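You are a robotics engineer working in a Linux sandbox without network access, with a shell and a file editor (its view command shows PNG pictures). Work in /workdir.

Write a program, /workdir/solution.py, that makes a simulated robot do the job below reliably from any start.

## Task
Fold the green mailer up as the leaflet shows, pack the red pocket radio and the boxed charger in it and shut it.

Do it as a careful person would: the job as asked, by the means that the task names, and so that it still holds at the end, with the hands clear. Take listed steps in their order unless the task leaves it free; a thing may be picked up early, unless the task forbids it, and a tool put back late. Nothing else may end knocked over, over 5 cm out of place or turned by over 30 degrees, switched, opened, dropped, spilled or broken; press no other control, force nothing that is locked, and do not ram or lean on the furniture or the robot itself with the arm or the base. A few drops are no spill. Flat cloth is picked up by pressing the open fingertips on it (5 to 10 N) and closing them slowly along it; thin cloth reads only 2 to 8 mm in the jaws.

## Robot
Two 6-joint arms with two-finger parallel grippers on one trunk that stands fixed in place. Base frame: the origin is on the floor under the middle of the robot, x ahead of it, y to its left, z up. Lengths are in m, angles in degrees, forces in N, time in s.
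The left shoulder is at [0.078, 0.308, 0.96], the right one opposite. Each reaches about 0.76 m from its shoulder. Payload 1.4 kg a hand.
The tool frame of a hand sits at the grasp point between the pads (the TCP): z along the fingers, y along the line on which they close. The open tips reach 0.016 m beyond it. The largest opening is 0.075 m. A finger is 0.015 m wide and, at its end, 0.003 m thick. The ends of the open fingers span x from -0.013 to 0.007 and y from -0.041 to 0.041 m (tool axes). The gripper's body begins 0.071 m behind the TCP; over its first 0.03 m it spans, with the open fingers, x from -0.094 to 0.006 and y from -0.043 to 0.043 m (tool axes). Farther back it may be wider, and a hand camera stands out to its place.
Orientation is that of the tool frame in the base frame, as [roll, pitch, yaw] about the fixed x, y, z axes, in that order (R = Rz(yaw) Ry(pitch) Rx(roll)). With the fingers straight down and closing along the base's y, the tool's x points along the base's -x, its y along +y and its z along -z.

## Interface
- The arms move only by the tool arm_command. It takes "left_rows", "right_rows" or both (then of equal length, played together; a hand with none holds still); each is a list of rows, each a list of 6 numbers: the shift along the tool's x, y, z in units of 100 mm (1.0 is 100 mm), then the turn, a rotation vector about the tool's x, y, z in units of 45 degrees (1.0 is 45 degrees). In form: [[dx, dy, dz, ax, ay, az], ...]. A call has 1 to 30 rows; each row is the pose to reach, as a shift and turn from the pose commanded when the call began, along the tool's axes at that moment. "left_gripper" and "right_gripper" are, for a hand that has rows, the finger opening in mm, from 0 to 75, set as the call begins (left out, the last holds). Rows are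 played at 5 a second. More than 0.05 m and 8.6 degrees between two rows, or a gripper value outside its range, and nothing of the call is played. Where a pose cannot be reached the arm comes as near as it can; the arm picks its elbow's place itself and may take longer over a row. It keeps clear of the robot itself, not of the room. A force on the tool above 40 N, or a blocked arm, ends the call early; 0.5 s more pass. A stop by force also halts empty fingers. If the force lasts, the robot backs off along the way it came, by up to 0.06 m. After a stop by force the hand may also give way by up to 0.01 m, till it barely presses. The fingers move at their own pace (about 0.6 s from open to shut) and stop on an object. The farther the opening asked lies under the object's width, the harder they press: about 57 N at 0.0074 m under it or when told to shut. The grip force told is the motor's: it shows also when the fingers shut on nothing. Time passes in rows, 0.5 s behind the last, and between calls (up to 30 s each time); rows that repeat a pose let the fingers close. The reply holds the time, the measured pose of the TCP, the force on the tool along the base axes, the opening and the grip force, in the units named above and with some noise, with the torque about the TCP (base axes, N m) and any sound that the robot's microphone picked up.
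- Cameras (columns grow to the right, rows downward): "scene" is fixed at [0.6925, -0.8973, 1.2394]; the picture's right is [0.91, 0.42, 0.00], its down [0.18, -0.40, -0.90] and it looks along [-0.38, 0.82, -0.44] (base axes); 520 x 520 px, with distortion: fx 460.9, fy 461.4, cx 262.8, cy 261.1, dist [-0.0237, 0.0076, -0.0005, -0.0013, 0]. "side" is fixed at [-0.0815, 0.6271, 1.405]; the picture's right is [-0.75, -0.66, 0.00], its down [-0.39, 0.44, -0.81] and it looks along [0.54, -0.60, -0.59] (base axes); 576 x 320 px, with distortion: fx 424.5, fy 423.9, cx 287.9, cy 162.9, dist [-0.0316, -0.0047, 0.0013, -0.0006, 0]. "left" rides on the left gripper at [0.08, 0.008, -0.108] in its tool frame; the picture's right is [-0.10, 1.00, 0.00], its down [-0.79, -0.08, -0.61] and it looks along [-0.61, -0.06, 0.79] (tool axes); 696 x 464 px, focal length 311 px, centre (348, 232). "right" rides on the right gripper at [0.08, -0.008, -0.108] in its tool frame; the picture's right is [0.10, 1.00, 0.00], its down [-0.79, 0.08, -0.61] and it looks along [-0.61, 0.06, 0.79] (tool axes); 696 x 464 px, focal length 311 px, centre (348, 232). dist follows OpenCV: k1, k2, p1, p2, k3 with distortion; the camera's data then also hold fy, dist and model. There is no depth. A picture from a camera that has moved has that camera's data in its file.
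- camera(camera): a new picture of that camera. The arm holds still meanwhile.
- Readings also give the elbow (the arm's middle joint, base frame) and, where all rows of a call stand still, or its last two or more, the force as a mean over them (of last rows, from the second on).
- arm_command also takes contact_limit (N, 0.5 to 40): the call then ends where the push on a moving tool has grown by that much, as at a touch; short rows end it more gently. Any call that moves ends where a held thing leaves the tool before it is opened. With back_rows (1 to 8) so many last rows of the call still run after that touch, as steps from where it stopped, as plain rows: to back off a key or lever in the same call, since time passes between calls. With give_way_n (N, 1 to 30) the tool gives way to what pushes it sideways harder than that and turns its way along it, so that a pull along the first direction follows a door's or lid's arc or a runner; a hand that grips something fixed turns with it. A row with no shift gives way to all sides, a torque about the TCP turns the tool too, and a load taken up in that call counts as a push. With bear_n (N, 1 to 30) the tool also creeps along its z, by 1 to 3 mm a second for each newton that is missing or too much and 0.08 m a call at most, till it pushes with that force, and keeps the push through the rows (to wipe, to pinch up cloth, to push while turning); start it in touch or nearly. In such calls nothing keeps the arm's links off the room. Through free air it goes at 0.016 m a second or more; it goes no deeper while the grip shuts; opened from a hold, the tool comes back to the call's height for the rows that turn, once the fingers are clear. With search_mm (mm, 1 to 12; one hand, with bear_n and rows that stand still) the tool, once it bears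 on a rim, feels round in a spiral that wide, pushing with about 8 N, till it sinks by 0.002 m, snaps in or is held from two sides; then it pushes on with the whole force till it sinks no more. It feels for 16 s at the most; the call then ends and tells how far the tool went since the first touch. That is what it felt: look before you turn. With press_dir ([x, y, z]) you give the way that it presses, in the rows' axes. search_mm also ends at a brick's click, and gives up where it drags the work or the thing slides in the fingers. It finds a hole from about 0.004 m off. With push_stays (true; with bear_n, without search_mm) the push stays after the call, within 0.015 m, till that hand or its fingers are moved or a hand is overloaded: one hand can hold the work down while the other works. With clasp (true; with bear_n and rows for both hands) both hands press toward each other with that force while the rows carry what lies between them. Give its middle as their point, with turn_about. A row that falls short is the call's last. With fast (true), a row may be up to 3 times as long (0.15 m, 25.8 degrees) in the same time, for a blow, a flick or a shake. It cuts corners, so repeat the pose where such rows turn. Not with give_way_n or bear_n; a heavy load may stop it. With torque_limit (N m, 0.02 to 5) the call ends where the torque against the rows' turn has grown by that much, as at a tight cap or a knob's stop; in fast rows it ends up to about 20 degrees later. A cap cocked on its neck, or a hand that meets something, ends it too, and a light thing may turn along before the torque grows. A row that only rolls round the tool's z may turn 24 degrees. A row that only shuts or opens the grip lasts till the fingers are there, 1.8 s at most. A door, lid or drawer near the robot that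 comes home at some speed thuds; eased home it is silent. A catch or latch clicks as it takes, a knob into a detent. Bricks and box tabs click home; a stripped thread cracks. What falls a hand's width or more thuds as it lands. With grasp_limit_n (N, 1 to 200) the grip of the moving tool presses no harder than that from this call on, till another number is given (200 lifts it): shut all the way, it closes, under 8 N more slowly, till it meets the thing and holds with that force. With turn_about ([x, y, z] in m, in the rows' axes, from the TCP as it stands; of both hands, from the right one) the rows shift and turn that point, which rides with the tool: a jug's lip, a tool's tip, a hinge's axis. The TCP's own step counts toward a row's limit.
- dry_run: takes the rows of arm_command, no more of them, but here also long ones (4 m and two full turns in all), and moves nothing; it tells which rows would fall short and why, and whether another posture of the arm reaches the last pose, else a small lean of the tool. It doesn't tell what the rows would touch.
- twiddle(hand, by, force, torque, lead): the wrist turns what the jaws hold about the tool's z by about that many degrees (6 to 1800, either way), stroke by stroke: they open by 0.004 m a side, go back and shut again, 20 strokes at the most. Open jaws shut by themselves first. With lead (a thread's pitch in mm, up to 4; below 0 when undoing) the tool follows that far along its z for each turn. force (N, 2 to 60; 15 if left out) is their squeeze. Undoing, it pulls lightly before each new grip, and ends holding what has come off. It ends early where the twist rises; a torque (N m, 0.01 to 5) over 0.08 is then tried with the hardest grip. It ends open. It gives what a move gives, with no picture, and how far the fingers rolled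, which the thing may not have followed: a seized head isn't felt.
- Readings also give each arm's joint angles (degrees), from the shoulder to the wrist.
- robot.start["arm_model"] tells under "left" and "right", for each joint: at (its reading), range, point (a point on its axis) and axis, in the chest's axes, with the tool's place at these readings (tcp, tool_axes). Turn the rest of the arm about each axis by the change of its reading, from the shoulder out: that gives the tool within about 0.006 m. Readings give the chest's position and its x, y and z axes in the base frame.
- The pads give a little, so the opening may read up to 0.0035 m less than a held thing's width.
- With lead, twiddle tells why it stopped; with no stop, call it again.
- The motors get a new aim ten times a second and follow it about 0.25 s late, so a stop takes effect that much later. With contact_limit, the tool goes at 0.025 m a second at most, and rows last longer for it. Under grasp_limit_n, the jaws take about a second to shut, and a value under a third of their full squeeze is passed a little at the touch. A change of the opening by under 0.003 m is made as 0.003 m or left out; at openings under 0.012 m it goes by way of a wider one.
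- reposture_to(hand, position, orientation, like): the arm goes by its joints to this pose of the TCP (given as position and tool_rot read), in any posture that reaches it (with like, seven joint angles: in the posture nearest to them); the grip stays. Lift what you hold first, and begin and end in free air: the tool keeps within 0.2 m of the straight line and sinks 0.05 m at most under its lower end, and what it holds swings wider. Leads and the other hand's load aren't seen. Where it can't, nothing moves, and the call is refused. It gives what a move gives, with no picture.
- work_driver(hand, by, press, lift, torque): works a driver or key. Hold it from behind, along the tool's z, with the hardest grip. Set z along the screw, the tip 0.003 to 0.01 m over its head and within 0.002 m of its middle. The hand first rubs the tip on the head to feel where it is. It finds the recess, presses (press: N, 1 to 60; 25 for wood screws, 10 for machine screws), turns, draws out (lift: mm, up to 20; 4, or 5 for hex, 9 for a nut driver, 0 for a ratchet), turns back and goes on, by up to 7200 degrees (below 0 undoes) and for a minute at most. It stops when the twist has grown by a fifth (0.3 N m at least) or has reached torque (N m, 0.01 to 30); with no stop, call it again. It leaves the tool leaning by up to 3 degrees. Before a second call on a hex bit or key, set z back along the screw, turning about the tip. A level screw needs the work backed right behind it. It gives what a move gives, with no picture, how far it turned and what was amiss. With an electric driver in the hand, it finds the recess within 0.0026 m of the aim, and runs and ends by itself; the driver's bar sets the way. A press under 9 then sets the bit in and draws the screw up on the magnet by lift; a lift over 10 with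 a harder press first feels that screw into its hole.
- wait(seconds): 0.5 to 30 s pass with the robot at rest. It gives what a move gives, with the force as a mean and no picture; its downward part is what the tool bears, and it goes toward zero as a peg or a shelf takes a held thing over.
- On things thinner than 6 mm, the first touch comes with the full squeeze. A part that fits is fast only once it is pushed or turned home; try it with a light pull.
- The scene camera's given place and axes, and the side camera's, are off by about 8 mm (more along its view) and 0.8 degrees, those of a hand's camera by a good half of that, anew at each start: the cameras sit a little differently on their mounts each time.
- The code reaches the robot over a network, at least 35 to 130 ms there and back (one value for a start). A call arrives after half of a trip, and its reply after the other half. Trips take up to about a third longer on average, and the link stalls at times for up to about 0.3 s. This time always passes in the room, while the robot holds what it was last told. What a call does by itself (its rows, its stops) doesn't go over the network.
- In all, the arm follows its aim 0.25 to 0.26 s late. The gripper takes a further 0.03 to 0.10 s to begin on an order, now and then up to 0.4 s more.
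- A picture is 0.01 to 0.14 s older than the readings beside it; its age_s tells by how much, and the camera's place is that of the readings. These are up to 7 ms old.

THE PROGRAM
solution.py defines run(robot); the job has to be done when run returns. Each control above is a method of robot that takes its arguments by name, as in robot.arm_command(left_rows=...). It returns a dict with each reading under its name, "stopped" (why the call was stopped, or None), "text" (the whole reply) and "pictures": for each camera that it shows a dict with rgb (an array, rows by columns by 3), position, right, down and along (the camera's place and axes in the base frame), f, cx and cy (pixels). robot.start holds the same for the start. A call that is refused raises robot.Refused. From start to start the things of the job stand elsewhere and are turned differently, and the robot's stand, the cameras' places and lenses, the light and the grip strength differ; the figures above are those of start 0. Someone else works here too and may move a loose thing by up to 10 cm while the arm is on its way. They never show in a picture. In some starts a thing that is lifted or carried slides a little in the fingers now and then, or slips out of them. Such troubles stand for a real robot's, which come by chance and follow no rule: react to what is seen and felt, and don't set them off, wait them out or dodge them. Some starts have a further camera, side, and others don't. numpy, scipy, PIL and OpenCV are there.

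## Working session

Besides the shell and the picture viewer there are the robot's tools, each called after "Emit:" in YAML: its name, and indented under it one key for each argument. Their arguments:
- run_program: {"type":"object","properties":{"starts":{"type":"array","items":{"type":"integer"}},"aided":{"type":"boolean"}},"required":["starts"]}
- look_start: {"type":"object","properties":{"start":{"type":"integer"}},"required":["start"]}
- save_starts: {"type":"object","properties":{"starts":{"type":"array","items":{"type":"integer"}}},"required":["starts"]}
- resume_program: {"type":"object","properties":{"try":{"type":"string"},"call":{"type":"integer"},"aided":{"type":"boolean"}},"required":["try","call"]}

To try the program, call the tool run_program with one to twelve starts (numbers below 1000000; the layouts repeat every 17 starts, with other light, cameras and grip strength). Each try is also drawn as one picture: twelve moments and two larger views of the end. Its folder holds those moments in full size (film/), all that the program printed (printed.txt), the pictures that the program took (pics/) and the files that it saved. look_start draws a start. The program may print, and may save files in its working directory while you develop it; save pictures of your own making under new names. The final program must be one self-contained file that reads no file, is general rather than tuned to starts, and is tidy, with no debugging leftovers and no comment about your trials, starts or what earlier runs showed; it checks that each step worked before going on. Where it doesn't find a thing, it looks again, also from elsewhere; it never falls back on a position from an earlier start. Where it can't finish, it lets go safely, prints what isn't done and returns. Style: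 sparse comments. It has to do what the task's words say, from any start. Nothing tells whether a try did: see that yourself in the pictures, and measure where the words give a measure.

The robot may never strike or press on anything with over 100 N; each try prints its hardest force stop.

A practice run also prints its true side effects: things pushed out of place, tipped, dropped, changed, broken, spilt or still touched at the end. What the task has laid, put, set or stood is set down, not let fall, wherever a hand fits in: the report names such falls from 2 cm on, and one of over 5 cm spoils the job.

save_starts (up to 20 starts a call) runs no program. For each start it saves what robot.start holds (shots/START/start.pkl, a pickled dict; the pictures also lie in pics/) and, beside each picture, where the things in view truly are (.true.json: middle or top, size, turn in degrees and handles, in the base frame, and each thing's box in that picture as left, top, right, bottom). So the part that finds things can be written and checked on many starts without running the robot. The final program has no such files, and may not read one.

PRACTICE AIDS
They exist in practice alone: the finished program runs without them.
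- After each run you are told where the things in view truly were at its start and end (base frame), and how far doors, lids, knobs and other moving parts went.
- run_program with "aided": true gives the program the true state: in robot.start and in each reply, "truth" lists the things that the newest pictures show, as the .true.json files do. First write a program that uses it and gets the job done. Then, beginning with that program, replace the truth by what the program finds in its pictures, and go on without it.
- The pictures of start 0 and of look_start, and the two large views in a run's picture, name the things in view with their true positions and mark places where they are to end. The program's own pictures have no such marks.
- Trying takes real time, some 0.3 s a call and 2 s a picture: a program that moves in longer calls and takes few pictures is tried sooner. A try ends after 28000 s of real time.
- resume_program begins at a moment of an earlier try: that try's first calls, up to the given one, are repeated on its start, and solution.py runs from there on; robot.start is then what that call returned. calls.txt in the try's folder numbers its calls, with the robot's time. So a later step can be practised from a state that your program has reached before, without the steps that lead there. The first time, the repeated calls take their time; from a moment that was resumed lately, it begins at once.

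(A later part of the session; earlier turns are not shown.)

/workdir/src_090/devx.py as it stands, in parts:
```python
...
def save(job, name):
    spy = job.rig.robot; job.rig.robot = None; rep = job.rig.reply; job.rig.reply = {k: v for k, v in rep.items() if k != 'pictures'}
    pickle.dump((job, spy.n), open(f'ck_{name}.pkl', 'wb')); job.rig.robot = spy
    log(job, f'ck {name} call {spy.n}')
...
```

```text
truly, parts that move: green mailer left inner wall turns from 90 (shut) to 0 (open) degrees: -0 at the start, -1.6 to 109.4 on the way, 84.6 at the end; green mailer left front ear turns from 90 (shut) to 0 (open) degrees: -0 at the start, -26.1 to 171.1 on the way, 89.4 at the end; green mailer left wall top turns from 90 (shut) to 0 (open) degrees: -0 at the start, -0 to 95.4 on the way, 94.7 at the end; green mailer left outer wall turns from 90 (shut) to 0 (open) degrees: -0 at the start, -0 to 90.4 on the way, 89.5 at the end; green mailer right inner wall turns from 90 (shut) to 0 (open) degrees: -0 at the start, -1.4 to 109.5 on the way, 84.5 at the end; green mailer left back ear turns from 90 (shut) to 0 (open) degrees: 0 at the start, -25.3 to 156.1 on the way, 89.5 at the end; green mailer front wall turns from 90 (shut) to 0 (open) degrees: 0 at the start, 0 to 146 on the way, 89.1 at the end; green mailer right wall top turns from 90 (shut) to 0 (open) degrees: -0 at the start, -0 to 99.4 on the way, 94.8 at the end

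start 73: the program ran to its end; ended at 1099 s after 562 calls; force stops 0; side effects: none; picture: runs/091_start73/film.png
truly, at the start (base frame, m): green mailer middle [0.385, -0.174, 0.741], turned -128.0 degrees; red pocket radio middle [0.474, -0.438, 0.749], turned 69.0 degrees; green mailer inside top [0.388, -0.177, 0.743], turned -128.0 degrees; boxed charger middle [0.427, 0.116, 0.748], turned 74.0 degrees; green mailer left front ear middle [0.392, -0.037, 0.741], turned to -0.0 degrees (shut 90.0, open 0.0); green mailer front wall middle [0.322, -0.125, 0.741], turned to 0.0 degrees (shut 90.0, open 0.0); green mailer left outer wall middle [0.461, -0.078, 0.741], turned to -0.0 degrees (shut 90.0, open 0.0); green mailer left wall top middle [0.481, -0.052, 0.741], turned to -0.0 degrees (shut 90.0, open 0.0); green mailer right front ear middle [0.254, -0.214, 0.741], turned to -0.0 degrees (shut 90.0, open 0.0); green mailer left inner wall middle [0.5, -0.027, 0.741], turned to -0.0 degrees (shut 90.0, open 0.0); green mailer right inner wall middle [0.27, -0.321, 0.741], turned to 0.0 degrees (shut 90.0, open 0.0); green mailer right wall top middle [0.29, -0.296, 0.741], turned to -0.0 degrees (shut 90.0, open 0.0); green mailer right outer wall middle [0.31, -0.27, 0.741], turned to -0.0 degrees (shut 90.0, open 0.0); green mailer left back ear middle [0.517, -0.134, 0.741], turned to 0.0 degrees (shut 90.0, open 0.0); green mailer back wall middle [0.449, -0.224, 0.741], turned to -0.0 degrees (shut 90.0, open 0.0); green mailer right back ear middle [0.378, -0.311, 0.741], turned to 0.0 degrees (shut 90.0, open 0.0)
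truly, at the end (base frame, m): green mailer middle [0.375, -0.024, 0.741], turned -89.0 degrees; red pocket radio middle [0.383, -0.016, 0.752], turned -89.0 degrees; green mailer inside top [0.379, -0.024, 0.743], turned -89.0 degrees; boxed charger middle [0.383, -0.036, 0.769], turned 90.0 degrees; green mailer right wall top middle [0.377, -0.114, 0.799], turned to 94.8 degrees (shut 90.0, open 0.0); green mailer right front ear middle [0.347, -0.115, 0.769], turned to 89.4 degrees (shut 90.0, open 0.0); green mailer right outer wall middle [0.377, -0.118, 0.771], turned to 89.5 degrees (shut 90.0, open 0.0); green mailer right inner wall middle [0.376, -0.11, 0.771], turned to 84.5 degrees (shut 90.0, open 0.0); green mailer right lid wing middle [0.377, -0.105, 0.776], turned to 93.3 degrees (shut 90.0, open 0.0); green mailer right back ear middle [0.405, -0.114, 0.769], turned to 89.5 degrees (shut 90.0, open 0.0); green mailer left wall top middle [0.373, 0.066, 0.799], turned to 94.8 degrees (shut 90.0, open 0.0); green mailer left front ear middle [0.343, 0.065, 0.769], turned to 89.4 degrees (shut 90.0, open 0.0); green mailer left outer wall middle [0.372, 0.069, 0.771], turned to 89.5 degrees (shut 90.0, open 0.0); green mailer left inner wall middle [0.373, 0.062, 0.771], turned to 84.5 degrees (shut 90.0, open 0.0); green mailer left lid wing middle [0.374, 0.058, 0.776], turned to 89.6 degrees (shut 90.0, open 0.0); green mailer left back ear middle [0.401, 0.067, 0.769], turned to 89.5 degrees (shut 90.0, open 0.0)
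truly, parts that move: green mailer left front ear turns from 90 (shut) to 0 (open) degrees: -0 at the start, -21.3 to 170.1 on the way, 89.4 at the end; green mailer front wall turns from 90 (shut) to 0 (open) degrees: 0 at the start, 0 to 144.3 on the way, 89.1 at the end; green mailer left outer wall turns from 90 (shut) to 0 (open) degrees: -0 at the start, -0 to 90.4 on the way, 89.5 at the end; green mailer left wall top turns from 90 (shut) to 0 (open) degrees: -0 at the start, -0 to 99.2 on the way, 94.8 at the end; green mailer right front ear turns from 90 (shut) to 0 (open) degrees: -0 at the start, -21.3 to 169.7 on the way, 89.4 at the end; green mailer left inner wall turns from 90 (shut) to 0 (open) degrees: -0 at the start, -1.6 to 109.5 on the way, 84.5 at the end; green mailer right inner wall turns from 90 (shut) to 0 (open) degrees: 0 at the start, -1.3 to 109.3 on the way, 84.5 at the end; green mailer right wall top turns from 90 (shut) to 0 (open) degrees: -0 at the start, -0.1 to 99.3 on the way, 94.8 at the end

start 74: the program ran to its end; ended at 1105 s after 571 calls; force stops 0; side effects: none; picture: runs/091_start74/film.png
truly, at the start (base frame, m): green mailer middle [0.548, -0.133, 0.741], turned 53.0 degrees; red pocket radio middle [0.703, -0.307, 0.749], turned -6.0 degrees; green mailer inside top [0.545, -0.13, 0.743], turned 53.0 degrees; boxed charger middle [0.511, 0.251, 0.748], turned 159.0 degrees; green mailer left inner wall middle [0.435, -0.281, 0.741], turned to -0.0 degrees (shut 90.0, open 0.0); green mailer left wall top middle [0.454, -0.256, 0.741], turned to -0.0 degrees (shut 90.0, open 0.0); green mailer left outer wall middle [0.474, -0.23, 0.741], turned to -0.0 degrees (shut 90.0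, open 0.0); green mailer left front ear middle [0.543, -0.27, 0.741], turned to -0.0 degrees (shut 90.0, open 0.0)
truly, at the end (base frame, m): green mailer middle [0.367, -0.038, 0.742], turned -90.0 degrees; red pocket radio middle [0.377, -0.027, 0.752], turned 89.0 degrees; green mailer inside top [0.371, -0.038, 0.743], turned -90.0 degrees; boxed charger middle [0.376, -0.051, 0.77], turned 91.0 degrees; green mailer right wall top middle [0.367, -0.128, 0.799], turned to 94.8 degrees (shut 90.0, open 0.0); green mailer right front ear middle [0.337, -0.128, 0.769], turned to 89.4 degrees (shut 90.0, open 0.0); green mailer right outer wall middle [0.367, -0.131, 0.771], turned to 89.5 degrees (shut 90.0, open 0.0); green mailer right inner wall middle [0.367, -0.124, 0.771], turned to 84.4 degrees (shut 90.0, open 0.0); green mailer right lid wing middle [0.368, -0.119, 0.776], turned to 93.2 degrees (shut 90.0, open 0.0); green mailer right back ear middle [0.395, -0.128, 0.769], turned to 89.5 degrees (shut 90.0, open 0.0); green mailer left wall top middle [0.367, 0.052, 0.799], turned to 94.8 degrees (shut 90.0, open 0.0); green mailer left front ear middle [0.338, 0.052, 0.769], turned to 89.4 degrees (shut 90.0, open 0.0); green mailer left outer wall middle [0.367, 0.056, 0.771], turned to 89.5 degrees (shut 90.0, open 0.0); green mailer left inner wall middle [0.367, 0.049, 0.771], turned to 84.5 degrees (shut 90.0, open 0.0); green mailer left lid wing middle [0.368, 0.044, 0.776], turned to 89.6 degrees (shut 90.0, open 0.0); green mailer left back ear middle [0.395, 0.052, 0.769], turned to 89.5 degrees (shut 90.0, open 0.0)
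truly, parts that move: green mailer left inner wall turns from 90 (shut) to 0 (open) degrees: -0 at the start, -1.5 to 108.9 on the way, 84.5 at the end; green mailer left wall top turns from 90 (shut) to 0 (open) degrees: -0 at the start, -0 to 99.2 on the way, 94.8 at the end; green mailer left outer wall turns from 90 (shut) to 0 (open) degrees: -0 at the start, -0 to 90.4 on the way, 89.5 at the end; green mailer left front ear turns from 90 (shut) to 0 (open) degrees: -0 at the start, -23.1 to 172 on the way, 89.4 at the end; green mailer left back ear turns from 90 (shut) to 0 (open) degrees: 0 at the start, -24.1 to 153.3 on the way, 89.5 at the end; green mailer left lid wing turns from 90 (shut) to 0 (open) degrees: 0 at the start, 0 to 166.4 on the way, 89.6 at the end; green mailer back wall turns from 90 (shut) to 0 (open) degrees: -0 at the start, -0 to 148 on the way, 91.3 at the end; green mailer front wall turns from 90 (shut) to 0 (open) degrees: 0 at the start, 0 to 145 on the way, 89.1 at the end

start 75: the program ran to its end; ended at 1127 s after 586 calls; force stops 0; side effects: none; picture: runs/091_start75/film.png
truly, at the start (base frame, m): green mailer middle [0.309, -0.064, 0.741], turned 143.0 degrees; red pocket radio middle [0.282, -0.352, 0.749], turned -169.0 degrees; green mailer inside top [0.307, -0.067, 0.743], turned 143.0 degrees; boxed charger middle [0.287, 0.228, 0.748], turned 105.0 degrees; green mailer left lid wing middle [0.296, -0.253, 0.741], turned to 0.0 degrees (shut 90.0, open 0.0); green mailer left back ear middle [0.352, -0.194, 0.741], turned to 0.0 degrees (shut 90.0, open 0.0); green mailer right front ear middle [0.267, 0.067, 0.741], turned to -0.0 degrees (shut 90.0, open 0.0); green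 mailer right outer wall middle [0.211, 0.01, 0.741], turned to -0.0 degrees (shut 90.0, open 0.0); green mailer right wall top middle [0.185, 0.029, 0.741], turned to -0.0 degrees (shut 90.0, open 0.0); green mailer lid middle [0.214, -0.192, 0.741], turned to -0.0 degrees (shut 90.0, open 0.0); green mailer back wall middle [0.261, -0.128, 0.741], turned to -0.0 degrees (shut 90.0, open 0.0); green mailer front wall middle [0.357, 0.001, 0.741], turned to 0.0 degrees (shut 90.0, open 0.0); green mailer left outer wall middle [0.408, -0.137, 0.741], turned to -0.0 degrees (shut 90.0, open 0.0); green mailer right inner wall middle [0.16, 0.048, 0.741], turned to -0.0 degrees (shut 90.0, open 0.0); green mailer left wall top middle [0.434, -0.156, 0.741], turned to -0.0 degrees (shut 90.0, open 0.0); green mailer left inner wall middle [0.459, -0.175, 0.741], turned to -0.0 degrees (shut 90.0, open 0.0)
truly, at the end (base frame, m): green mailer middle [0.375, -0.03, 0.741], turned -89.0 degrees; red pocket radio middle [0.381, -0.02, 0.752], turned -89.0 degrees; green mailer inside top [0.379, -0.029, 0.743], turned -89.0 degrees; boxed charger middle [0.38, -0.042, 0.769], turned 91.0 degrees; leaflet middle [0.523, 0.32, 0.873], turned -80.0 degrees; green mailer right wall top middle [0.377, -0.12, 0.799], turned to 94.8 degrees (shut 90.0, open 0.0); green mailer right front ear middle [0.348, -0.12, 0.769], turned to 89.4 degrees (shut 90.0, open 0.0); green mailer right outer wall middle [0.377, -0.123, 0.771], turned to 89.6 degrees (shut 90.0, open 0.0); green mailer right inner wall middle [0.377, -0.116, 0.771], turned to 84.5 degrees (shut 90.0, open 0.0); green mailer right lid wing middle [0.378, -0.111, 0.776], turned to 91.6 degrees (shut 90.0, open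 0.0); green mailer right back ear middle [0.405, -0.119, 0.769], turned to 89.5 degrees (shut 90.0, open 0.0); green mailer left wall top middle [0.373, 0.061, 0.799], turned to 94.5 degrees (shut 90.0, open 0.0); green mailer left front ear middle [0.343, 0.06, 0.769], turned to 89.4 degrees (shut 90.0, open 0.0); green mailer left outer wall middle [0.373, 0.064, 0.771], turned to 89.5 degrees (shut 90.0, open 0.0); green mailer left inner wall middle [0.373, 0.057, 0.771], turned to 84.8 degrees (shut 90.0, open 0.0); green mailer left lid wing middle [0.374, 0.052, 0.776], turned to 91.4 degrees (shut 90.0, open 0.0)
truly, parts that move: green mailer left lid wing turns from 90 (shut) to 0 (open) degrees: 0 at the start, -1.5 to 171.2 on the way, 91.4 at the end; green mailer left back ear turns from 90 (shut) to 0 (open) degrees: 0 at the start, -22.9 to 152.7 on the way, 89.5 at the end; green mailer right front ear turns from 90 (shut) to 0 (open) degrees: -0 at the start, -22.4 to 172 on the way, 89.4 at the end; green mailer right outer wall turns from 90 (shut) to 0 (open) degrees: -0 at the start, -0 to 90.4 on the way, 89.6 at the end; green mailer right wall top turns from 90 (shut) to 0 (open) degrees: -0 at the start, -3.2 to 99.5 on the way, 94.8 at the end; green mailer lid turns from 90 (shut) to 0 (open) degrees: -0 at the start, -2.6 to 91.3 on the way, 91.3 at the end; green mailer back wall turns from 90 (shut) to 0 (open) degrees: -0 at the start, -0 to 147.4 on the way, 91.3 at the end; green mailer front wall turns from 90 (shut) to 0 (open) degrees: 0 at the start, -1.1 to 144.7 on the way, 89.1 at the end

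start 76: the program ran to its end; ended at 1067 s after 559 calls; force stops 0; side effects: none; picture: runs/091_start76/film.png
truly, at the start (base frame, m): green mailer middle [0.349, -0.028, 0.741], turned 20.0 degrees; red pocket radio middle [0.359, -0.21, 0.749], turned -178.0 degrees; green mailer inside top [0.348, -0.025, 0.743], turned 20.0 degrees; boxed charger middle [0.275, 0.481, 0.748], turned -109.0 degrees; green mailer front wall middle [0.376, -0.104, 0.741], turned to 0.0 degrees (shut 90.0, open 0.0); green mailer tuck flap middle [0.27, 0.193, 0.741], turned to -0.0 degrees (shut 90.0, open 0.0); green mailer left front ear middle [0.27, -0.141, 0.741], turned to -0.0 degrees (shut 90.0, open 0.0); green mailer left outer wall middle [0.234, -0.07, 0.741], turned to -0.0 degrees (shut 90.0, open 0.0); green mailer right lid wing middle [0.392, 0.157, 0.741], turned to 0.0 degrees (shut 90.0, open 0.0); green mailer left wall top middle [0.203, -0.081, 0.741], turned to -0.0 degrees (shut 90.0, open 0.0); green mailer lid middle [0.295, 0.122, 0.741], turned to -0.0 degrees (shut 90.0, open 0.0); green mailer back wall middle [0.322, 0.048, 0.741], turned to -0.0 degrees (shut 90.0, open 0.0); green mailer left back ear middle [0.217, 0.008, 0.741], turned to 0.0 degrees (shut 90.0, open 0.0); green mailer left inner wall middle [0.174, -0.091, 0.741], turned to -0.0 degrees (shut 90.0, open 0.0); green mailer right front ear middle [0.482, -0.065, 0.741], turned to -0.0 degrees (shut 90.0, open 0.0); green mailer right outer wall middle [0.464, 0.013, 0.741], turned to -0.0 degrees (shut 90.0, open 0.0)
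truly, at the end (base frame, m): green mailer middle [0.36, -0.035, 0.741], turned -92.0 degrees; red pocket radio middle [0.369, -0.027, 0.752], turned -92.0 degrees; green mailer inside top [0.364, -0.035, 0.743], turned -92.0 degrees; boxed charger middle [0.366, -0.047, 0.769], turned 89.0 degrees; leaflet middle [0.574, 0.5, 0.873], turned -90.0 degrees; green mailer right wall top middle [0.357, -0.125, 0.799], turned to 94.8 degrees (shut 90.0, open 0.0); green mailer right front ear middle [0.327, -0.124, 0.769], turned to 89.4 degrees (shut 90.0, open 0.0); green mailer right outer wall middle [0.356, -0.128, 0.771], turned to 89.6 degrees (shut 90.0, open 0.0); green mailer right inner wall middle [0.357, -0.121, 0.771], turned to 84.5 degrees (shut 90.0, open 0.0); green mailer right lid wing middle [0.358, -0.117, 0.776], turned to 88.9 degrees (shut 90.0, open 0.0); green mailer right back ear middle [0.385, -0.126, 0.769], turned to 89.5 degrees (shut 90.0, open 0.0); green mailer left wall top middle [0.363, 0.055, 0.799], turned to 94.6 degrees (shut 90.0, open 0.0); green mailer left front ear middle [0.333, 0.056, 0.769], turned to 89.4 degrees (shut 90.0, open 0.0); green mailer left outer wall middle [0.363, 0.058, 0.771], turned to 89.5 degrees (shut 90.0, open 0.0); green mailer left inner wall middle [0.362, 0.051, 0.771], turned to 84.6 degrees (shut 90.0, open 0.0); green mailer left lid wing middle [0.363, 0.047, 0.776], turned to 91.0 degrees (shut 90.0, open 0.0)
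truly, parts that move: green mailer front wall turns from 90 (shut) to 0 (open) degrees: 0 at the start, -0.9 to 145.7 on the way, 89.1 at the end; green mailer tuck flap turns from 90 (shut) to 0 (open) degrees: -0 at the start, -2.1 to 129.8 on the way, 88.2 at the end; green mailer left front ear turns from 90 (shut) to 0 (open) degrees: -0 at the start, -25.1 to 166.2 on the way, 89.4 at the end; green mailer left outer wall turns from 90 (shut) to 0 (open) degrees: -0 at the start, -0 to 90.4 on the way, 89.5 at the end; green mailer right lid wing turns from 90 (shut) to 0 (open) degrees: 0 at the start, -2.6 to 166.1 on the way, 88.9 at the end; green mailer left wall top turns from 90 (shut) to 0 (open) degrees: -0 at the start, -0 to 99.2 on the way, 94.6 at the end; green mailer lid turns from 90 (shut) to 0 (open) degrees: -0 at the start, -3.8 to 91.3 on the way, 91.3 at the end; green mailer back wall turns from 90 (shut) to 0 (open) degrees: -0 at the start, -0 to 148.4 on the way, 91.3 at the end

start 77: the program ran to its end; ended at 1105 s after 587 calls; force stops 0; side effects: none; picture: runs/091_start77/film.png
truly, at the start (base frame, m): green mailer middle [0.449, 0.108, 0.741], turned -98.0 degrees; red pocket radio middle [0.499, -0.193, 0.749], turned 2.0 degrees; green mailer inside top [0.453, 0.107, 0.743], turned -98.0 degrees; boxed charger middle [0.429, 0.379, 0.748], turned 170.0 degrees; green mailer left inner wall middle [0.474, 0.293, 0.741], turned to -0.0 degrees (shut 90.0, open 0.0); green mailer right inner wall middle [0.423, -0.077, 0.741], turned to -0.0 degrees (shut 90.0, open 0.0); green mailer left front ear middle [0.386, 0.23, 0.741], turned to -0.0 degrees (shut 90.0, open 0.0); green mailer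 left wall top middle [0.47, 0.261, 0.741], turned to -0.0 degrees (shut 90.0, open 0.0); green mailer right wall top middle [0.427, -0.045, 0.741], turned to -0.0 degrees (shut 90.0, open 0.0); green mailer left outer wall middle [0.466, 0.229, 0.741], turned to -0.0 degrees (shut 90.0, open 0.0)
truly, at the end (base frame, m): green mailer middle [0.373, -0.03, 0.741], turned -89.0 degrees; red pocket radio middle [0.382, -0.018, 0.752], turned 90.0 degrees; boxed charger middle [0.385, -0.047, 0.769], turned 91.0 degrees; green mailer right wall top middle [0.375, -0.12, 0.799], turned to 94.6 degrees (shut 90.0, open 0.0); green mailer right outer wall middle [0.375, -0.124, 0.771], turned to 89.5 degrees (shut 90.0, open 0.0); green mailer right inner wall middle [0.375, -0.116, 0.771], turned to 84.7 degrees (shut 90.0, open 0.0); green mailer right lid wing middle [0.376, -0.112, 0.776], turned to 90.7 degrees (shut 90.0, open 0.0); green mailer left wall top middle [0.371, 0.06, 0.799], turned to 94.6 degrees (shut 90.0, open 0.0); green mailer left front ear middle [0.342, 0.059, 0.769], turned to 89.4 degrees (shut 90.0, open 0.0); green mailer left outer wall middle [0.371, 0.063, 0.771], turned to 89.5 degrees (shut 90.0, open 0.0); green mailer left inner wall middle [0.372, 0.056, 0.771], turned to 84.7 degrees (shut 90.0, open 0.0); green mailer left lid wing middle [0.373, 0.052, 0.776], turned to 91.3 degrees (shut 90.0, open 0.0); green mailer left back ear middle [0.4, 0.061, 0.769], turned to 89.5 degrees (shut 90.0, open 0.0); green mailer front wall middle [0.321, -0.031, 0.77], turned to 89.1 degrees (shut 90.0, open 0.0); green mailer lid middle [0.374, -0.03, 0.797], turned to 91.3 degrees (shut 90.0, open 0.0); green mailer tuck flap middle [0.324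, -0.031, 0.769], turned to 88.2 degrees (shut 90.0, open 0.0)
truly, parts that move: green mailer left inner wall turns from 90 (shut) to 0 (open) degrees: -0 at the start, -1.5 to 109.1 on the way, 84.7 at the end; green mailer right inner wall turns from 90 (shut) to 0 (open) degrees: -0 at the start, -1.1 to 109.3 on the way, 84.7 at the end; green mailer left front ear turns from 90 (shut) to 0 (open) degrees: -0 at the start, -24.4 to 172 on the way, 89.4 at the end; green mailer left wall top turns from 90 (shut) to 0 (open) degrees: -0 at the start, -0.3 to 99.4 on the way, 94.6 at the end; green mailer right wall top turns from 90 (shut) to 0 (open) degrees: -0 at the start, -0.3 to 106.5 on the way, 94.6 at the end; green mailer left outer wall turns from 90 (shut) to 0 (open) degrees: -0 at the start, -0 to 90.4 on the way, 89.5 at the end; green mailer front wall turns from 90 (shut) to 0 (open) degrees: 0 at the start, 0 to 145.4 on the way, 89.1 at the end; green mailer left back ear turns from 90 (shut) to 0 (open) degrees: 0 at the start, -24.3 to 154.3 on the way, 89.5 at the end

start 78: the program ran to its end; ended at 1093 s after 573 calls; force stops 0; side effects: none; picture: runs/091_start78/film.png
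truly, at the start (base frame, m): green mailer middle [0.453, -0.157, 0.741], turned -29.0 degrees; red pocket radio middle [0.552, -0.461, 0.749], turned 36.0 degrees; green mailer inside top [0.455, -0.154, 0.743], turned -29.0 degrees; boxed charger middle [0.385, 0.223, 0.748], turned -123.0 degrees; green mailer left inner wall middle [0.29, -0.066, 0.741], turned to -0.0 degrees (shut 90.0, open 0.0); green mailer left wall top middle [0.318, -0.082, 0.741], turned to -0.0 degrees (shut 90.0, open 0.0); green mailer left back ear middle [0.393, -0.033, 0.741], turned to 0.0 degrees (shut 90.0, open 0.0); green mailer left outer wall middle [0.346, -0.097, 0.741], turned to -0.0 degrees (shut 90.0, open 0.0); green mailer left lid wing middle [0.441, 0.032, 0.741], turned to 0.0 degrees (shut 90.0, open 0.0); green mailer left front ear middle [0.316, -0.171, 0.741], turned to -0.0 degrees (shut 90.0, open 0.0); green mailer back wall middle [0.492, -0.087, 0.741], turned to -0.0 degrees (shut 90.0, open 0.0); green mailer lid middle [0.531, -0.018, 0.741], turned to -0.0 degrees (shut 90.0, open 0.0); green mailer tuck flap middle [0.567, 0.048, 0.741], turned to -0.0 degrees (shut 90.0, open 0.0); green mailer front wall middle [0.414, -0.227, 0.741], turned to 0.0 degrees (shut 90.0, open 0.0); green mailer right lid wing middle [0.621, -0.068, 0.741], turned to 0.0 degrees (shut 90.0, open 0.0); green mailer right back ear middle [0.589, -0.143, 0.741], turned to 0.0 degrees (shut 90.0, open 0.0)
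truly, at the end (base frame, m): green mailer middle [0.384, -0.031, 0.741], turned -90.0 degrees; red pocket radio middle [0.389, -0.025, 0.752], turned 89.0 degrees; green mailer inside top [0.388, -0.031, 0.743], turned -90.0 degrees; boxed charger middle [0.39, -0.042, 0.769], turned 90.0 degrees; green mailer right wall top middle [0.383, -0.121, 0.799], turned to 94.8 degrees (shut 90.0, open 0.0); green mailer right front ear middle [0.354, -0.121, 0.769], turned to 89.4 degrees (shut 90.0, open 0.0); green mailer right outer wall middle [0.383, -0.124, 0.771], turned to 89.5 degrees (shut 90.0, open 0.0); green mailer right inner wall middle [0.384, -0.117, 0.771], turned to 84.5 degrees (shut 90.0, open 0.0); green mailer right lid wing middle [0.384, -0.112, 0.776], turned to 92.5 degrees (shut 90.0, open 0.0); green mailer right back ear middle [0.412, -0.121, 0.769], turned to 89.5 degrees (shut 90.0, open 0.0); green mailer left wall top middle [0.384, 0.06, 0.799], turned to 94.7 degrees (shut 90.0, open 0.0); green mailer left front ear middle [0.355, 0.06, 0.769], turned to 89.4 degrees (shut 90.0, open 0.0); green mailer left outer wall middle [0.384, 0.063, 0.771], turned to 89.6 degrees (shut 90.0, open 0.0); green mailer left inner wall middle [0.384, 0.056, 0.771], turned to 84.6 degrees (shut 90.0, open 0.0); leaflet middle [0.68, 0.307, 0.873], turned -91.0 degrees; green mailer left lid wing middle [0.385, 0.052, 0.776], turned to 88.9 degrees (shut 90.0, open 0.0)
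truly, parts that move: green mailer left inner wall turns from 90 (shut) to 0 (open) degrees: -0 at the start, -0.8 to 108.2 on the way, 84.6 at the end; green mailer left wall top turns from 90 (shut) to 0 (open) degrees: -0 at the start, -0 to 99.3 on the way, 94.7 at the end; green mailer left back ear turns from 90 (shut) to 0 (open) degrees: 0 at the start, -23 to 151.2 on the way, 89.5 at the end; green mailer left outer wall turns from 90 (shut) to 0 (open) degrees: -0 at the start, -0 to 90.4 on the way, 89.6 at the end; green mailer left lid wing turns from 90 (shut) to 0 (open) degrees: 0 at the start, 0 to 163.7 on the way, 88.9 at the end; green mailer left front ear turns from 90 (shut) to 0 (open) degrees: -0 at the start, -17 to 168.8 on the way, 89.4 at the end; green mailer back wall turns from 90 (shut) to 0 (open) degrees: -0 at the start, -0 to 147.4 on the way, 91.3 at the end; green mailer lid turns from 90 (shut) to 0 (open) degrees: -0 at the start, -2.4 to 91.4 on the way, 91.4 at the end

start 79: the program ran to its end; ended at 1024 s after 555 calls; force stops 0; side effects: none; picture: runs/091_start79/film.png
truly, at the start (base frame, m): green mailer middle [0.42, -0.029, 0.741], turned -69.0 degrees; red pocket radio middle [0.452, -0.304, 0.749], turned 5.0 degrees; green mailer inside top [0.424, -0.028, 0.743], turned -69.0 degrees; boxed charger middle [0.394, 0.233, 0.748], turned -154.0 degrees; green mailer left wall top middle [0.364, 0.115, 0.741], turned to -0.0 degrees (shut 90.0, open 0.0); green mailer left inner wall middle [0.352, 0.144, 0.741], turned to -0.0 degrees (shut 90.0, open 0.0); green mailer left front ear middle [0.306, 0.046, 0.741], turned to -0.0 degrees (shut 90.0, open 0.0); green mailer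 left outer wall middle [0.376, 0.085, 0.741], turned to -0.0 degrees (shut 90.0, open 0.0); green mailer front wall middle [0.346, -0.059, 0.741], turned to 0.0 degrees (shut 90.0, open 0.0); green mailer right front ear middle [0.388, -0.163, 0.741], turned to -0.0 degrees (shut 90.0, open 0.0); green mailer left back ear middle [0.453, 0.104, 0.741], turned to 0.0 degrees (shut 90.0, open 0.0); green mailer right outer wall middle [0.465, -0.143, 0.741], turned to -0.0 degrees (shut 90.0, open 0.0); green mailer right wall top middle [0.477, -0.173, 0.741], turned to -0.0 degrees (shut 90.0, open 0.0); green mailer right inner wall middle [0.489, -0.203, 0.741], turned to -0.0 degrees (shut 90.0, open 0.0); green mailer back wall middle [0.496, 0.0, 0.741], turned to -0.0 degrees (shut 90.0, open 0.0); green mailer left lid wing middle [0.531, 0.125, 0.741], turned to 0.0 degrees (shut 90.0, open 0.0)
truly, at the end (base frame, m): green mailer middle [0.374, -0.03, 0.741], turned -89.0 degrees; red pocket radio middle [0.382, -0.021, 0.752], turned 91.0 degrees; green mailer inside top [0.378, -0.03, 0.743], turned -89.0 degrees; boxed charger middle [0.383, -0.042, 0.769], turned 90.0 degrees; green mailer right wall top middle [0.375, -0.12, 0.799], turned to 94.7 degrees (shut 90.0, open 0.0); green mailer right front ear middle [0.345, -0.121, 0.769], turned to 89.4 degrees (shut 90.0, open 0.0); green mailer right outer wall middle [0.375, -0.124, 0.771], turned to 89.6 degrees (shut 90.0, open 0.0); green mailer right inner wall middle [0.375, -0.117, 0.771], turned to 84.5 degrees (shut 90.0, open 0.0); green mailer right lid wing middle [0.376, -0.112, 0.776], turned to 90.2 degrees (shut 90.0, open 0.0); green mailer right back ear middle [0.403, -0.12,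 0.769], turned to 89.5 degrees (shut 90.0, open 0.0); leaflet middle [0.66, 0.366, 0.873], turned -82.0 degrees; green mailer left wall top middle [0.373, 0.06, 0.799], turned to 94.7 degrees (shut 90.0, open 0.0); green mailer left front ear middle [0.343, 0.059, 0.769], turned to 89.4 degrees (shut 90.0, open 0.0); green mailer left outer wall middle [0.373, 0.063, 0.771], turned to 89.5 degrees (shut 90.0, open 0.0); green mailer left inner wall middle [0.373, 0.056, 0.771], turned to 84.6 degrees (shut 90.0, open 0.0); green mailer left lid wing middle [0.374, 0.05, 0.776], turned to 93.4 degrees (shut 90.0, open 0.0)
truly, parts that move: green mailer left wall top turns from 90 (shut) to 0 (open) degrees: -0 at the start, -0 to 99.4 on the way, 94.7 at the end; green mailer left inner wall turns from 90 (shut) to 0 (open) degrees: -0 at the start, -1.4 to 109.3 on the way, 84.6 at the end; green mailer left front ear turns from 90 (shut) to 0 (open) degrees: -0 at the start, -26.4 to 166.4 on the way, 89.4 at the end; green mailer left outer wall turns from 90 (shut) to 0 (open) degrees: -0 at the start, -0 to 90.4 on the way, 89.5 at the end; green mailer front wall turns from 90 (shut) to 0 (open) degrees: 0 at the start, 0 to 146.2 on the way, 89.1 at the end; green mailer right front ear turns from 90 (shut) to 0 (open) degrees: -0 at the start, -26.4 to 171.9 on the way, 89.4 at the end; green mailer left back ear turns from 90 (shut) to 0 (open) degrees: 0 at the start, -23.2 to 156.7 on the way, 89.5 at the end; green mailer right outer wall turns from 90 (shut) to 0 (open) degrees: -0 at the start, -0 to 90.4 on the way, 89.6 at the end

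start 80: the program ran to its end; ended at 1096 s after 566 calls; force stops 0; side effects: none; picture: runs/091_start80/film.png
truly, at the start (base frame, m): green mailer middle [0.495, -0.189, 0.741], turned 123.0 degrees; red pocket radio middle [0.411, -0.461, 0.749], turned 128.0 degrees; green mailer inside top [0.491, -0.192, 0.743], turned 123.0 degrees; boxed charger middle [0.497, 0.115, 0.748], turned -28.0 degrees; green mailer tuck flap middle [0.298, -0.318, 0.741], turned to -0.0 degrees (shut 90.0, open 0.0); green mailer left lid wing middle [0.417, -0.363, 0.741], turned to 0.0 degrees (shut 90.0, open 0.0); green mailer lid middle [0.361, -0.276, 0.741], turned to -0.0 degrees (shut 90.0, open 0.0); leaflet middle [0.683, 0.267, 0.873], turned -95.0 degrees; green mailer right lid wing middle [0.304, -0.19, 0.741], turned to 0.0 degrees (shut 90.0, open 0.0); green mailer left back ear middle [0.49, -0.327, 0.741], turned to 0.0 degrees (shut 90.0, open 0.0); green mailer back wall middle [0.427, -0.233, 0.741], turned to -0.0 degrees (shut 90.0, open 0.0)
truly, at the end (base frame, m): green mailer middle [0.365, -0.032, 0.741], turned -89.0 degrees; red pocket radio middle [0.373, -0.023, 0.752], turned -89.0 degrees; green mailer inside top [0.369, -0.032, 0.743], turned -89.0 degrees; boxed charger middle [0.371, -0.043, 0.769], turned -91.0 degrees; green mailer right wall top middle [0.366, -0.122, 0.799], turned to 94.8 degrees (shut 90.0, open 0.0); green mailer right front ear middle [0.336, -0.122, 0.769], turned to 89.4 degrees (shut 90.0, open 0.0); green mailer right outer wall middle [0.366, -0.125, 0.771], turned to 89.5 degrees (shut 90.0, open 0.0); green mailer right inner wall middle [0.366, -0.118, 0.771], turned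 to 84.5 degrees (shut 90.0, open 0.0); green mailer right lid wing middle [0.367, -0.113, 0.776], turned to 91.4 degrees (shut 90.0, open 0.0); green mailer right back ear middle [0.394, -0.121, 0.769], turned to 89.5 degrees (shut 90.0, open 0.0); green mailer left wall top middle [0.364, 0.059, 0.799], turned to 94.8 degrees (shut 90.0, open 0.0); green mailer left front ear middle [0.334, 0.058, 0.769], turned to 89.4 degrees (shut 90.0, open 0.0); green mailer left outer wall middle [0.364, 0.062, 0.771], turned to 89.5 degrees (shut 90.0, open 0.0); green mailer left inner wall middle [0.364, 0.055, 0.771], turned to 84.5 degrees (shut 90.0, open 0.0); green mailer left lid wing middle [0.365, 0.051, 0.776], turned to 89.5 degrees (shut 90.0, open 0.0); green mailer left back ear middle [0.392, 0.059, 0.769], turned to 89.5 degrees (shut 90.0, open 0.0)
truly, parts that move: green mailer tuck flap turns from 90 (shut) to 0 (open) degrees: -0 at the start, -2.3 to 128.6 on the way, 88.2 at the end; green mailer left lid wing turns from 90 (shut) to 0 (open) degrees: 0 at the start, 0 to 166 on the way, 89.5 at the end; green mailer lid turns from 90 (shut) to 0 (open) degrees: -0 at the start, -2.6 to 91.4 on the way, 91.3 at the end; green mailer right lid wing turns from 90 (shut) to 0 (open) degrees: 0 at the start, 0 to 172 on the way, 91.4 at the end; green mailer left back ear turns from 90 (shut) to 0 (open) degrees: 0 at the start, -24.5 to 154.7 on the way, 89.5 at the end; green mailer back wall turns from 90 (shut) to 0 (open) degrees: -0 at the start, -0 to 148.1 on the way, 91.3 at the end; green mailer right back ear turns from 90 (shut) to 0 (open) degrees: 0 at the start, -24.5 to 155.8 on the way, 89.5 at the end; green mailer left outer wall turns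 from 90 (shut) to 0 (open) degrees: -0 at the start, -0.2 to 90.4 on the way, 89.5 at the end

start 81: the program ran to its end; ended at 1027 s after 529 calls; force stops 0; side effects: none; picture: runs/091_start81/film.png
truly, at the start (base frame, m): green mailer middle [0.395, -0.043, 0.741], turned 150.0 degrees; red pocket radio middle [0.375, -0.462, 0.749], turned -123.0 degrees; green mailer inside top [0.393, -0.046, 0.743], turned 150.0 degrees; boxed charger middle [0.438, 0.331, 0.748], turned -108.0 degrees; green mailer right front ear middle [0.338, 0.082, 0.741], turned to -0.0 degrees (shut 90.0, open 0.0); green mailer right outer wall middle [0.289, 0.019, 0.741], turned to -0.0 degrees (shut 90.0, open 0.0); green mailer right wall top middle [0.261, 0.035, 0.741], turned to -0.0 degrees (shut 90.0, open 0.0); green mailer right inner wall middle [0.234, 0.051, 0.741], turned to -0.0 degrees (shut 90.0, open 0.0); green mailer front wall middle [0.436, 0.026, 0.741], turned to 0.0 degrees (shut 90.0, open 0.0); green mailer right back ear middle [0.258, -0.054, 0.741], turned to 0.0 degrees (shut 90.0, open 0.0); green mailer lid middle [0.314, -0.18, 0.741], turned to -0.0 degrees (shut 90.0, open 0.0); green mailer right lid wing middle [0.225, -0.129, 0.741], turned to 0.0 degrees (shut 90.0, open 0.0); green mailer back wall middle [0.354, -0.112, 0.741], turned to -0.0 degrees (shut 90.0, open 0.0); green mailer tuck flap middle [0.276, -0.245, 0.741], turned to -0.0 degrees (shut 90.0, open 0.0); green mailer left lid wing middle [0.403, -0.233, 0.741], turned to 0.0 degrees (shut 90.0, open 0.0); green mailer left back ear middle [0.452, -0.168, 0.741], turned to 0.0 degrees (shut 90.0, open 0.0)
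truly, at the end (base frame, m): green mailer middle [0.364, -0.031, 0.741], turned -90.0 degrees; red pocket radio middle [0.372, -0.022, 0.752], turned -91.0 degrees; green mailer inside top [0.368, -0.031, 0.743], turned -90.0 degrees; boxed charger middle [0.37, -0.044, 0.769], turned -92.0 degrees; green mailer right wall top middle [0.363, -0.121, 0.799], turned to 94.8 degrees (shut 90.0, open 0.0); green mailer right front ear middle [0.334, -0.121, 0.769], turned to 89.4 degrees (shut 90.0, open 0.0); green mailer right outer wall middle [0.363, -0.124, 0.771], turned to 89.5 degrees (shut 90.0, open 0.0); green mailer right inner wall middle [0.364, -0.117, 0.771], turned to 84.5 degrees (shut 90.0, open 0.0); green mailer right lid wing middle [0.364, -0.113, 0.776], turned to 88.9 degrees (shut 90.0, open 0.0); leaflet middle [0.624, 0.35, 0.873], turned -90.0 degrees; green mailer right back ear middle [0.392, -0.121, 0.769], turned to 89.5 degrees (shut 90.0, open 0.0); green mailer left wall top middle [0.365, 0.06, 0.799], turned to 94.2 degrees (shut 90.0, open 0.0); green mailer left front ear middle [0.335, 0.06, 0.769], turned to 89.4 degrees (shut 90.0, open 0.0); green mailer left outer wall middle [0.365, 0.063, 0.771], turned to 89.5 degrees (shut 90.0, open 0.0); green mailer left inner wall middle [0.365, 0.056, 0.771], turned to 85.1 degrees (shut 90.0, open 0.0); green mailer left lid wing middle [0.365, 0.05, 0.776], turned to 93.3 degrees (shut 90.0, open 0.0)
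truly, parts that move: green mailer right front ear turns from 90 (shut) to 0 (open) degrees: -0 at the start, -24.7 to 169.1 on the way, 89.4 at the end; green mailer right outer wall turns from 90 (shut) to 0 (open) degrees: -0 at the start, -0 to 90.4 on the way, 89.5 at the end; green mailer right wall top turns from 90 (shut) to 0 (open) degrees: -0 at the start, -0 to 99.3 on the way, 94.8 at the end; green mailer right inner wall turns from 90 (shut) to 0 (open) degrees: -0 at the start, -0.9 to 108.1 on the way, 84.5 at the end; green mailer front wall turns from 90 (shut) to 0 (open) degrees: 0 at the start, 0 to 145.6 on the way, 89.1 at the end; green mailer right back ear turns from 90 (shut) to 0 (open) degrees: 0 at the start, -24 to 157.1 on the way, 89.5 at the end; green mailer lid turns from 90 (shut) to 0 (open) degrees: -0 at the start, -3 to 91.3 on the way, 91.3 at the end; green mailer right lid wing turns from 90 (shut) to 0 (open) degrees: 0 at the start, -0.1 to 169 on the way, 88.9 at the end
```

```bash
cd /workdir; cat runs/091_*/printed.txt | head; cat > t61.py <<'EOF'
import sys,glob,os
from PIL import Image, ImageDraw
runs=sorted(glob.glob(f'runs/{sys.argv[1]}_*'),key=lambda r:int(r.split('start')[1]))
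im=Image.new('RGB',(4*400,((len(runs)+3)//4)*300))
for i,r in enumerate(runs):
    fs=sorted(glob.glob(r+'/pics/*left.png'),key=lambda f:int(os.path.basename(f).split('_')[0]))
    p=Image.open(fs[-1]).convert('RGB').rotate(180).crop((188,130,508,370)).resize((400,300),Image.LANCZOS)
    ImageDraw.Draw(p).text((4,4),r.split('_')[1],fill=(255,0,0)); im.paste(p,(400*(i%4),300*(i//4)))
im.save('tmp/m.png')
EOF
python3 t61.py 091
```

```text
(no output)
```

View /workdir/tmp/m.png

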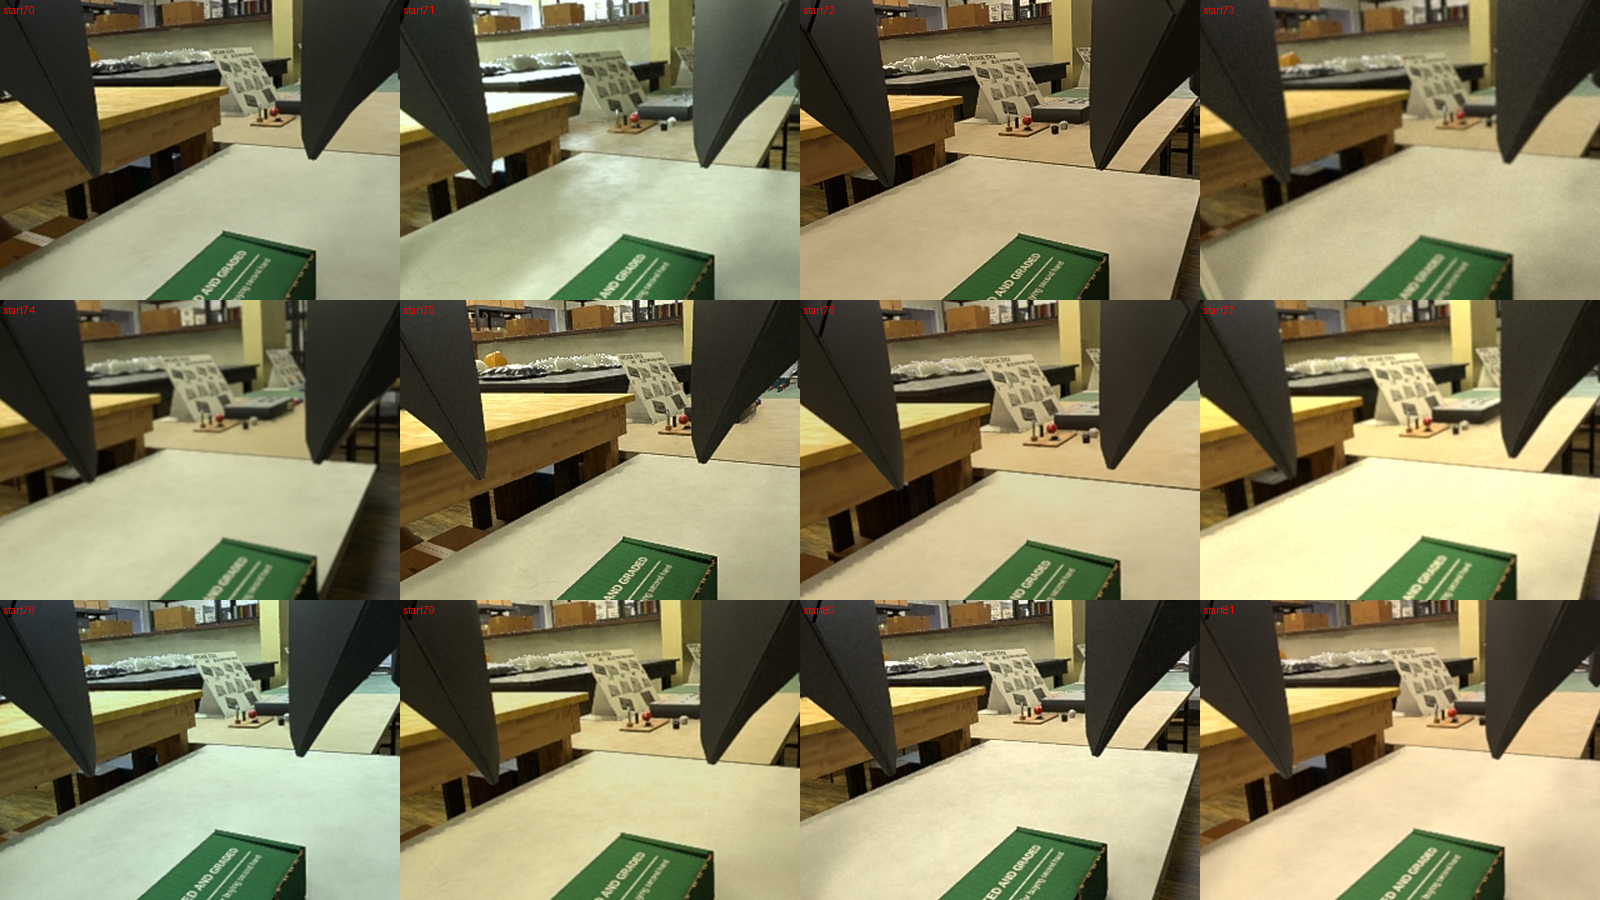

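```bash
cd /workdir && sed -i 's/crop((188,130,508,370))/crop((248,284,488,464))/' t61.py && python3 t61.py 091; head -5 runs/091_start70/calls.txt; for r in runs/091_*; do echo $r $(cut -d' ' -f2- $r/calls.txt | grep -c reposture) $(grep -ci "stop" $r/calls.txt); done; ls runs/091_start70
```

```text
1 0.8 s reposture_to
2 1.6 s reposture_to
3 4.6 s arm_command
4 6.0 s arm_command
5 6.1 s camera
runs/091_start70 14 0
runs/091_start71 7 0
runs/091_start72 6 0
runs/091_start73 12 0
runs/091_start74 6 0
runs/091_start75 4 0
runs/091_start76 4 0
runs/091_start77 14 0
runs/091_start78 10 0
runs/091_start79 6 0
runs/091_start80 2 0
runs/091_start81 2 0
calls.txt
film
film.png
pics
printed.txt
solution.py
```

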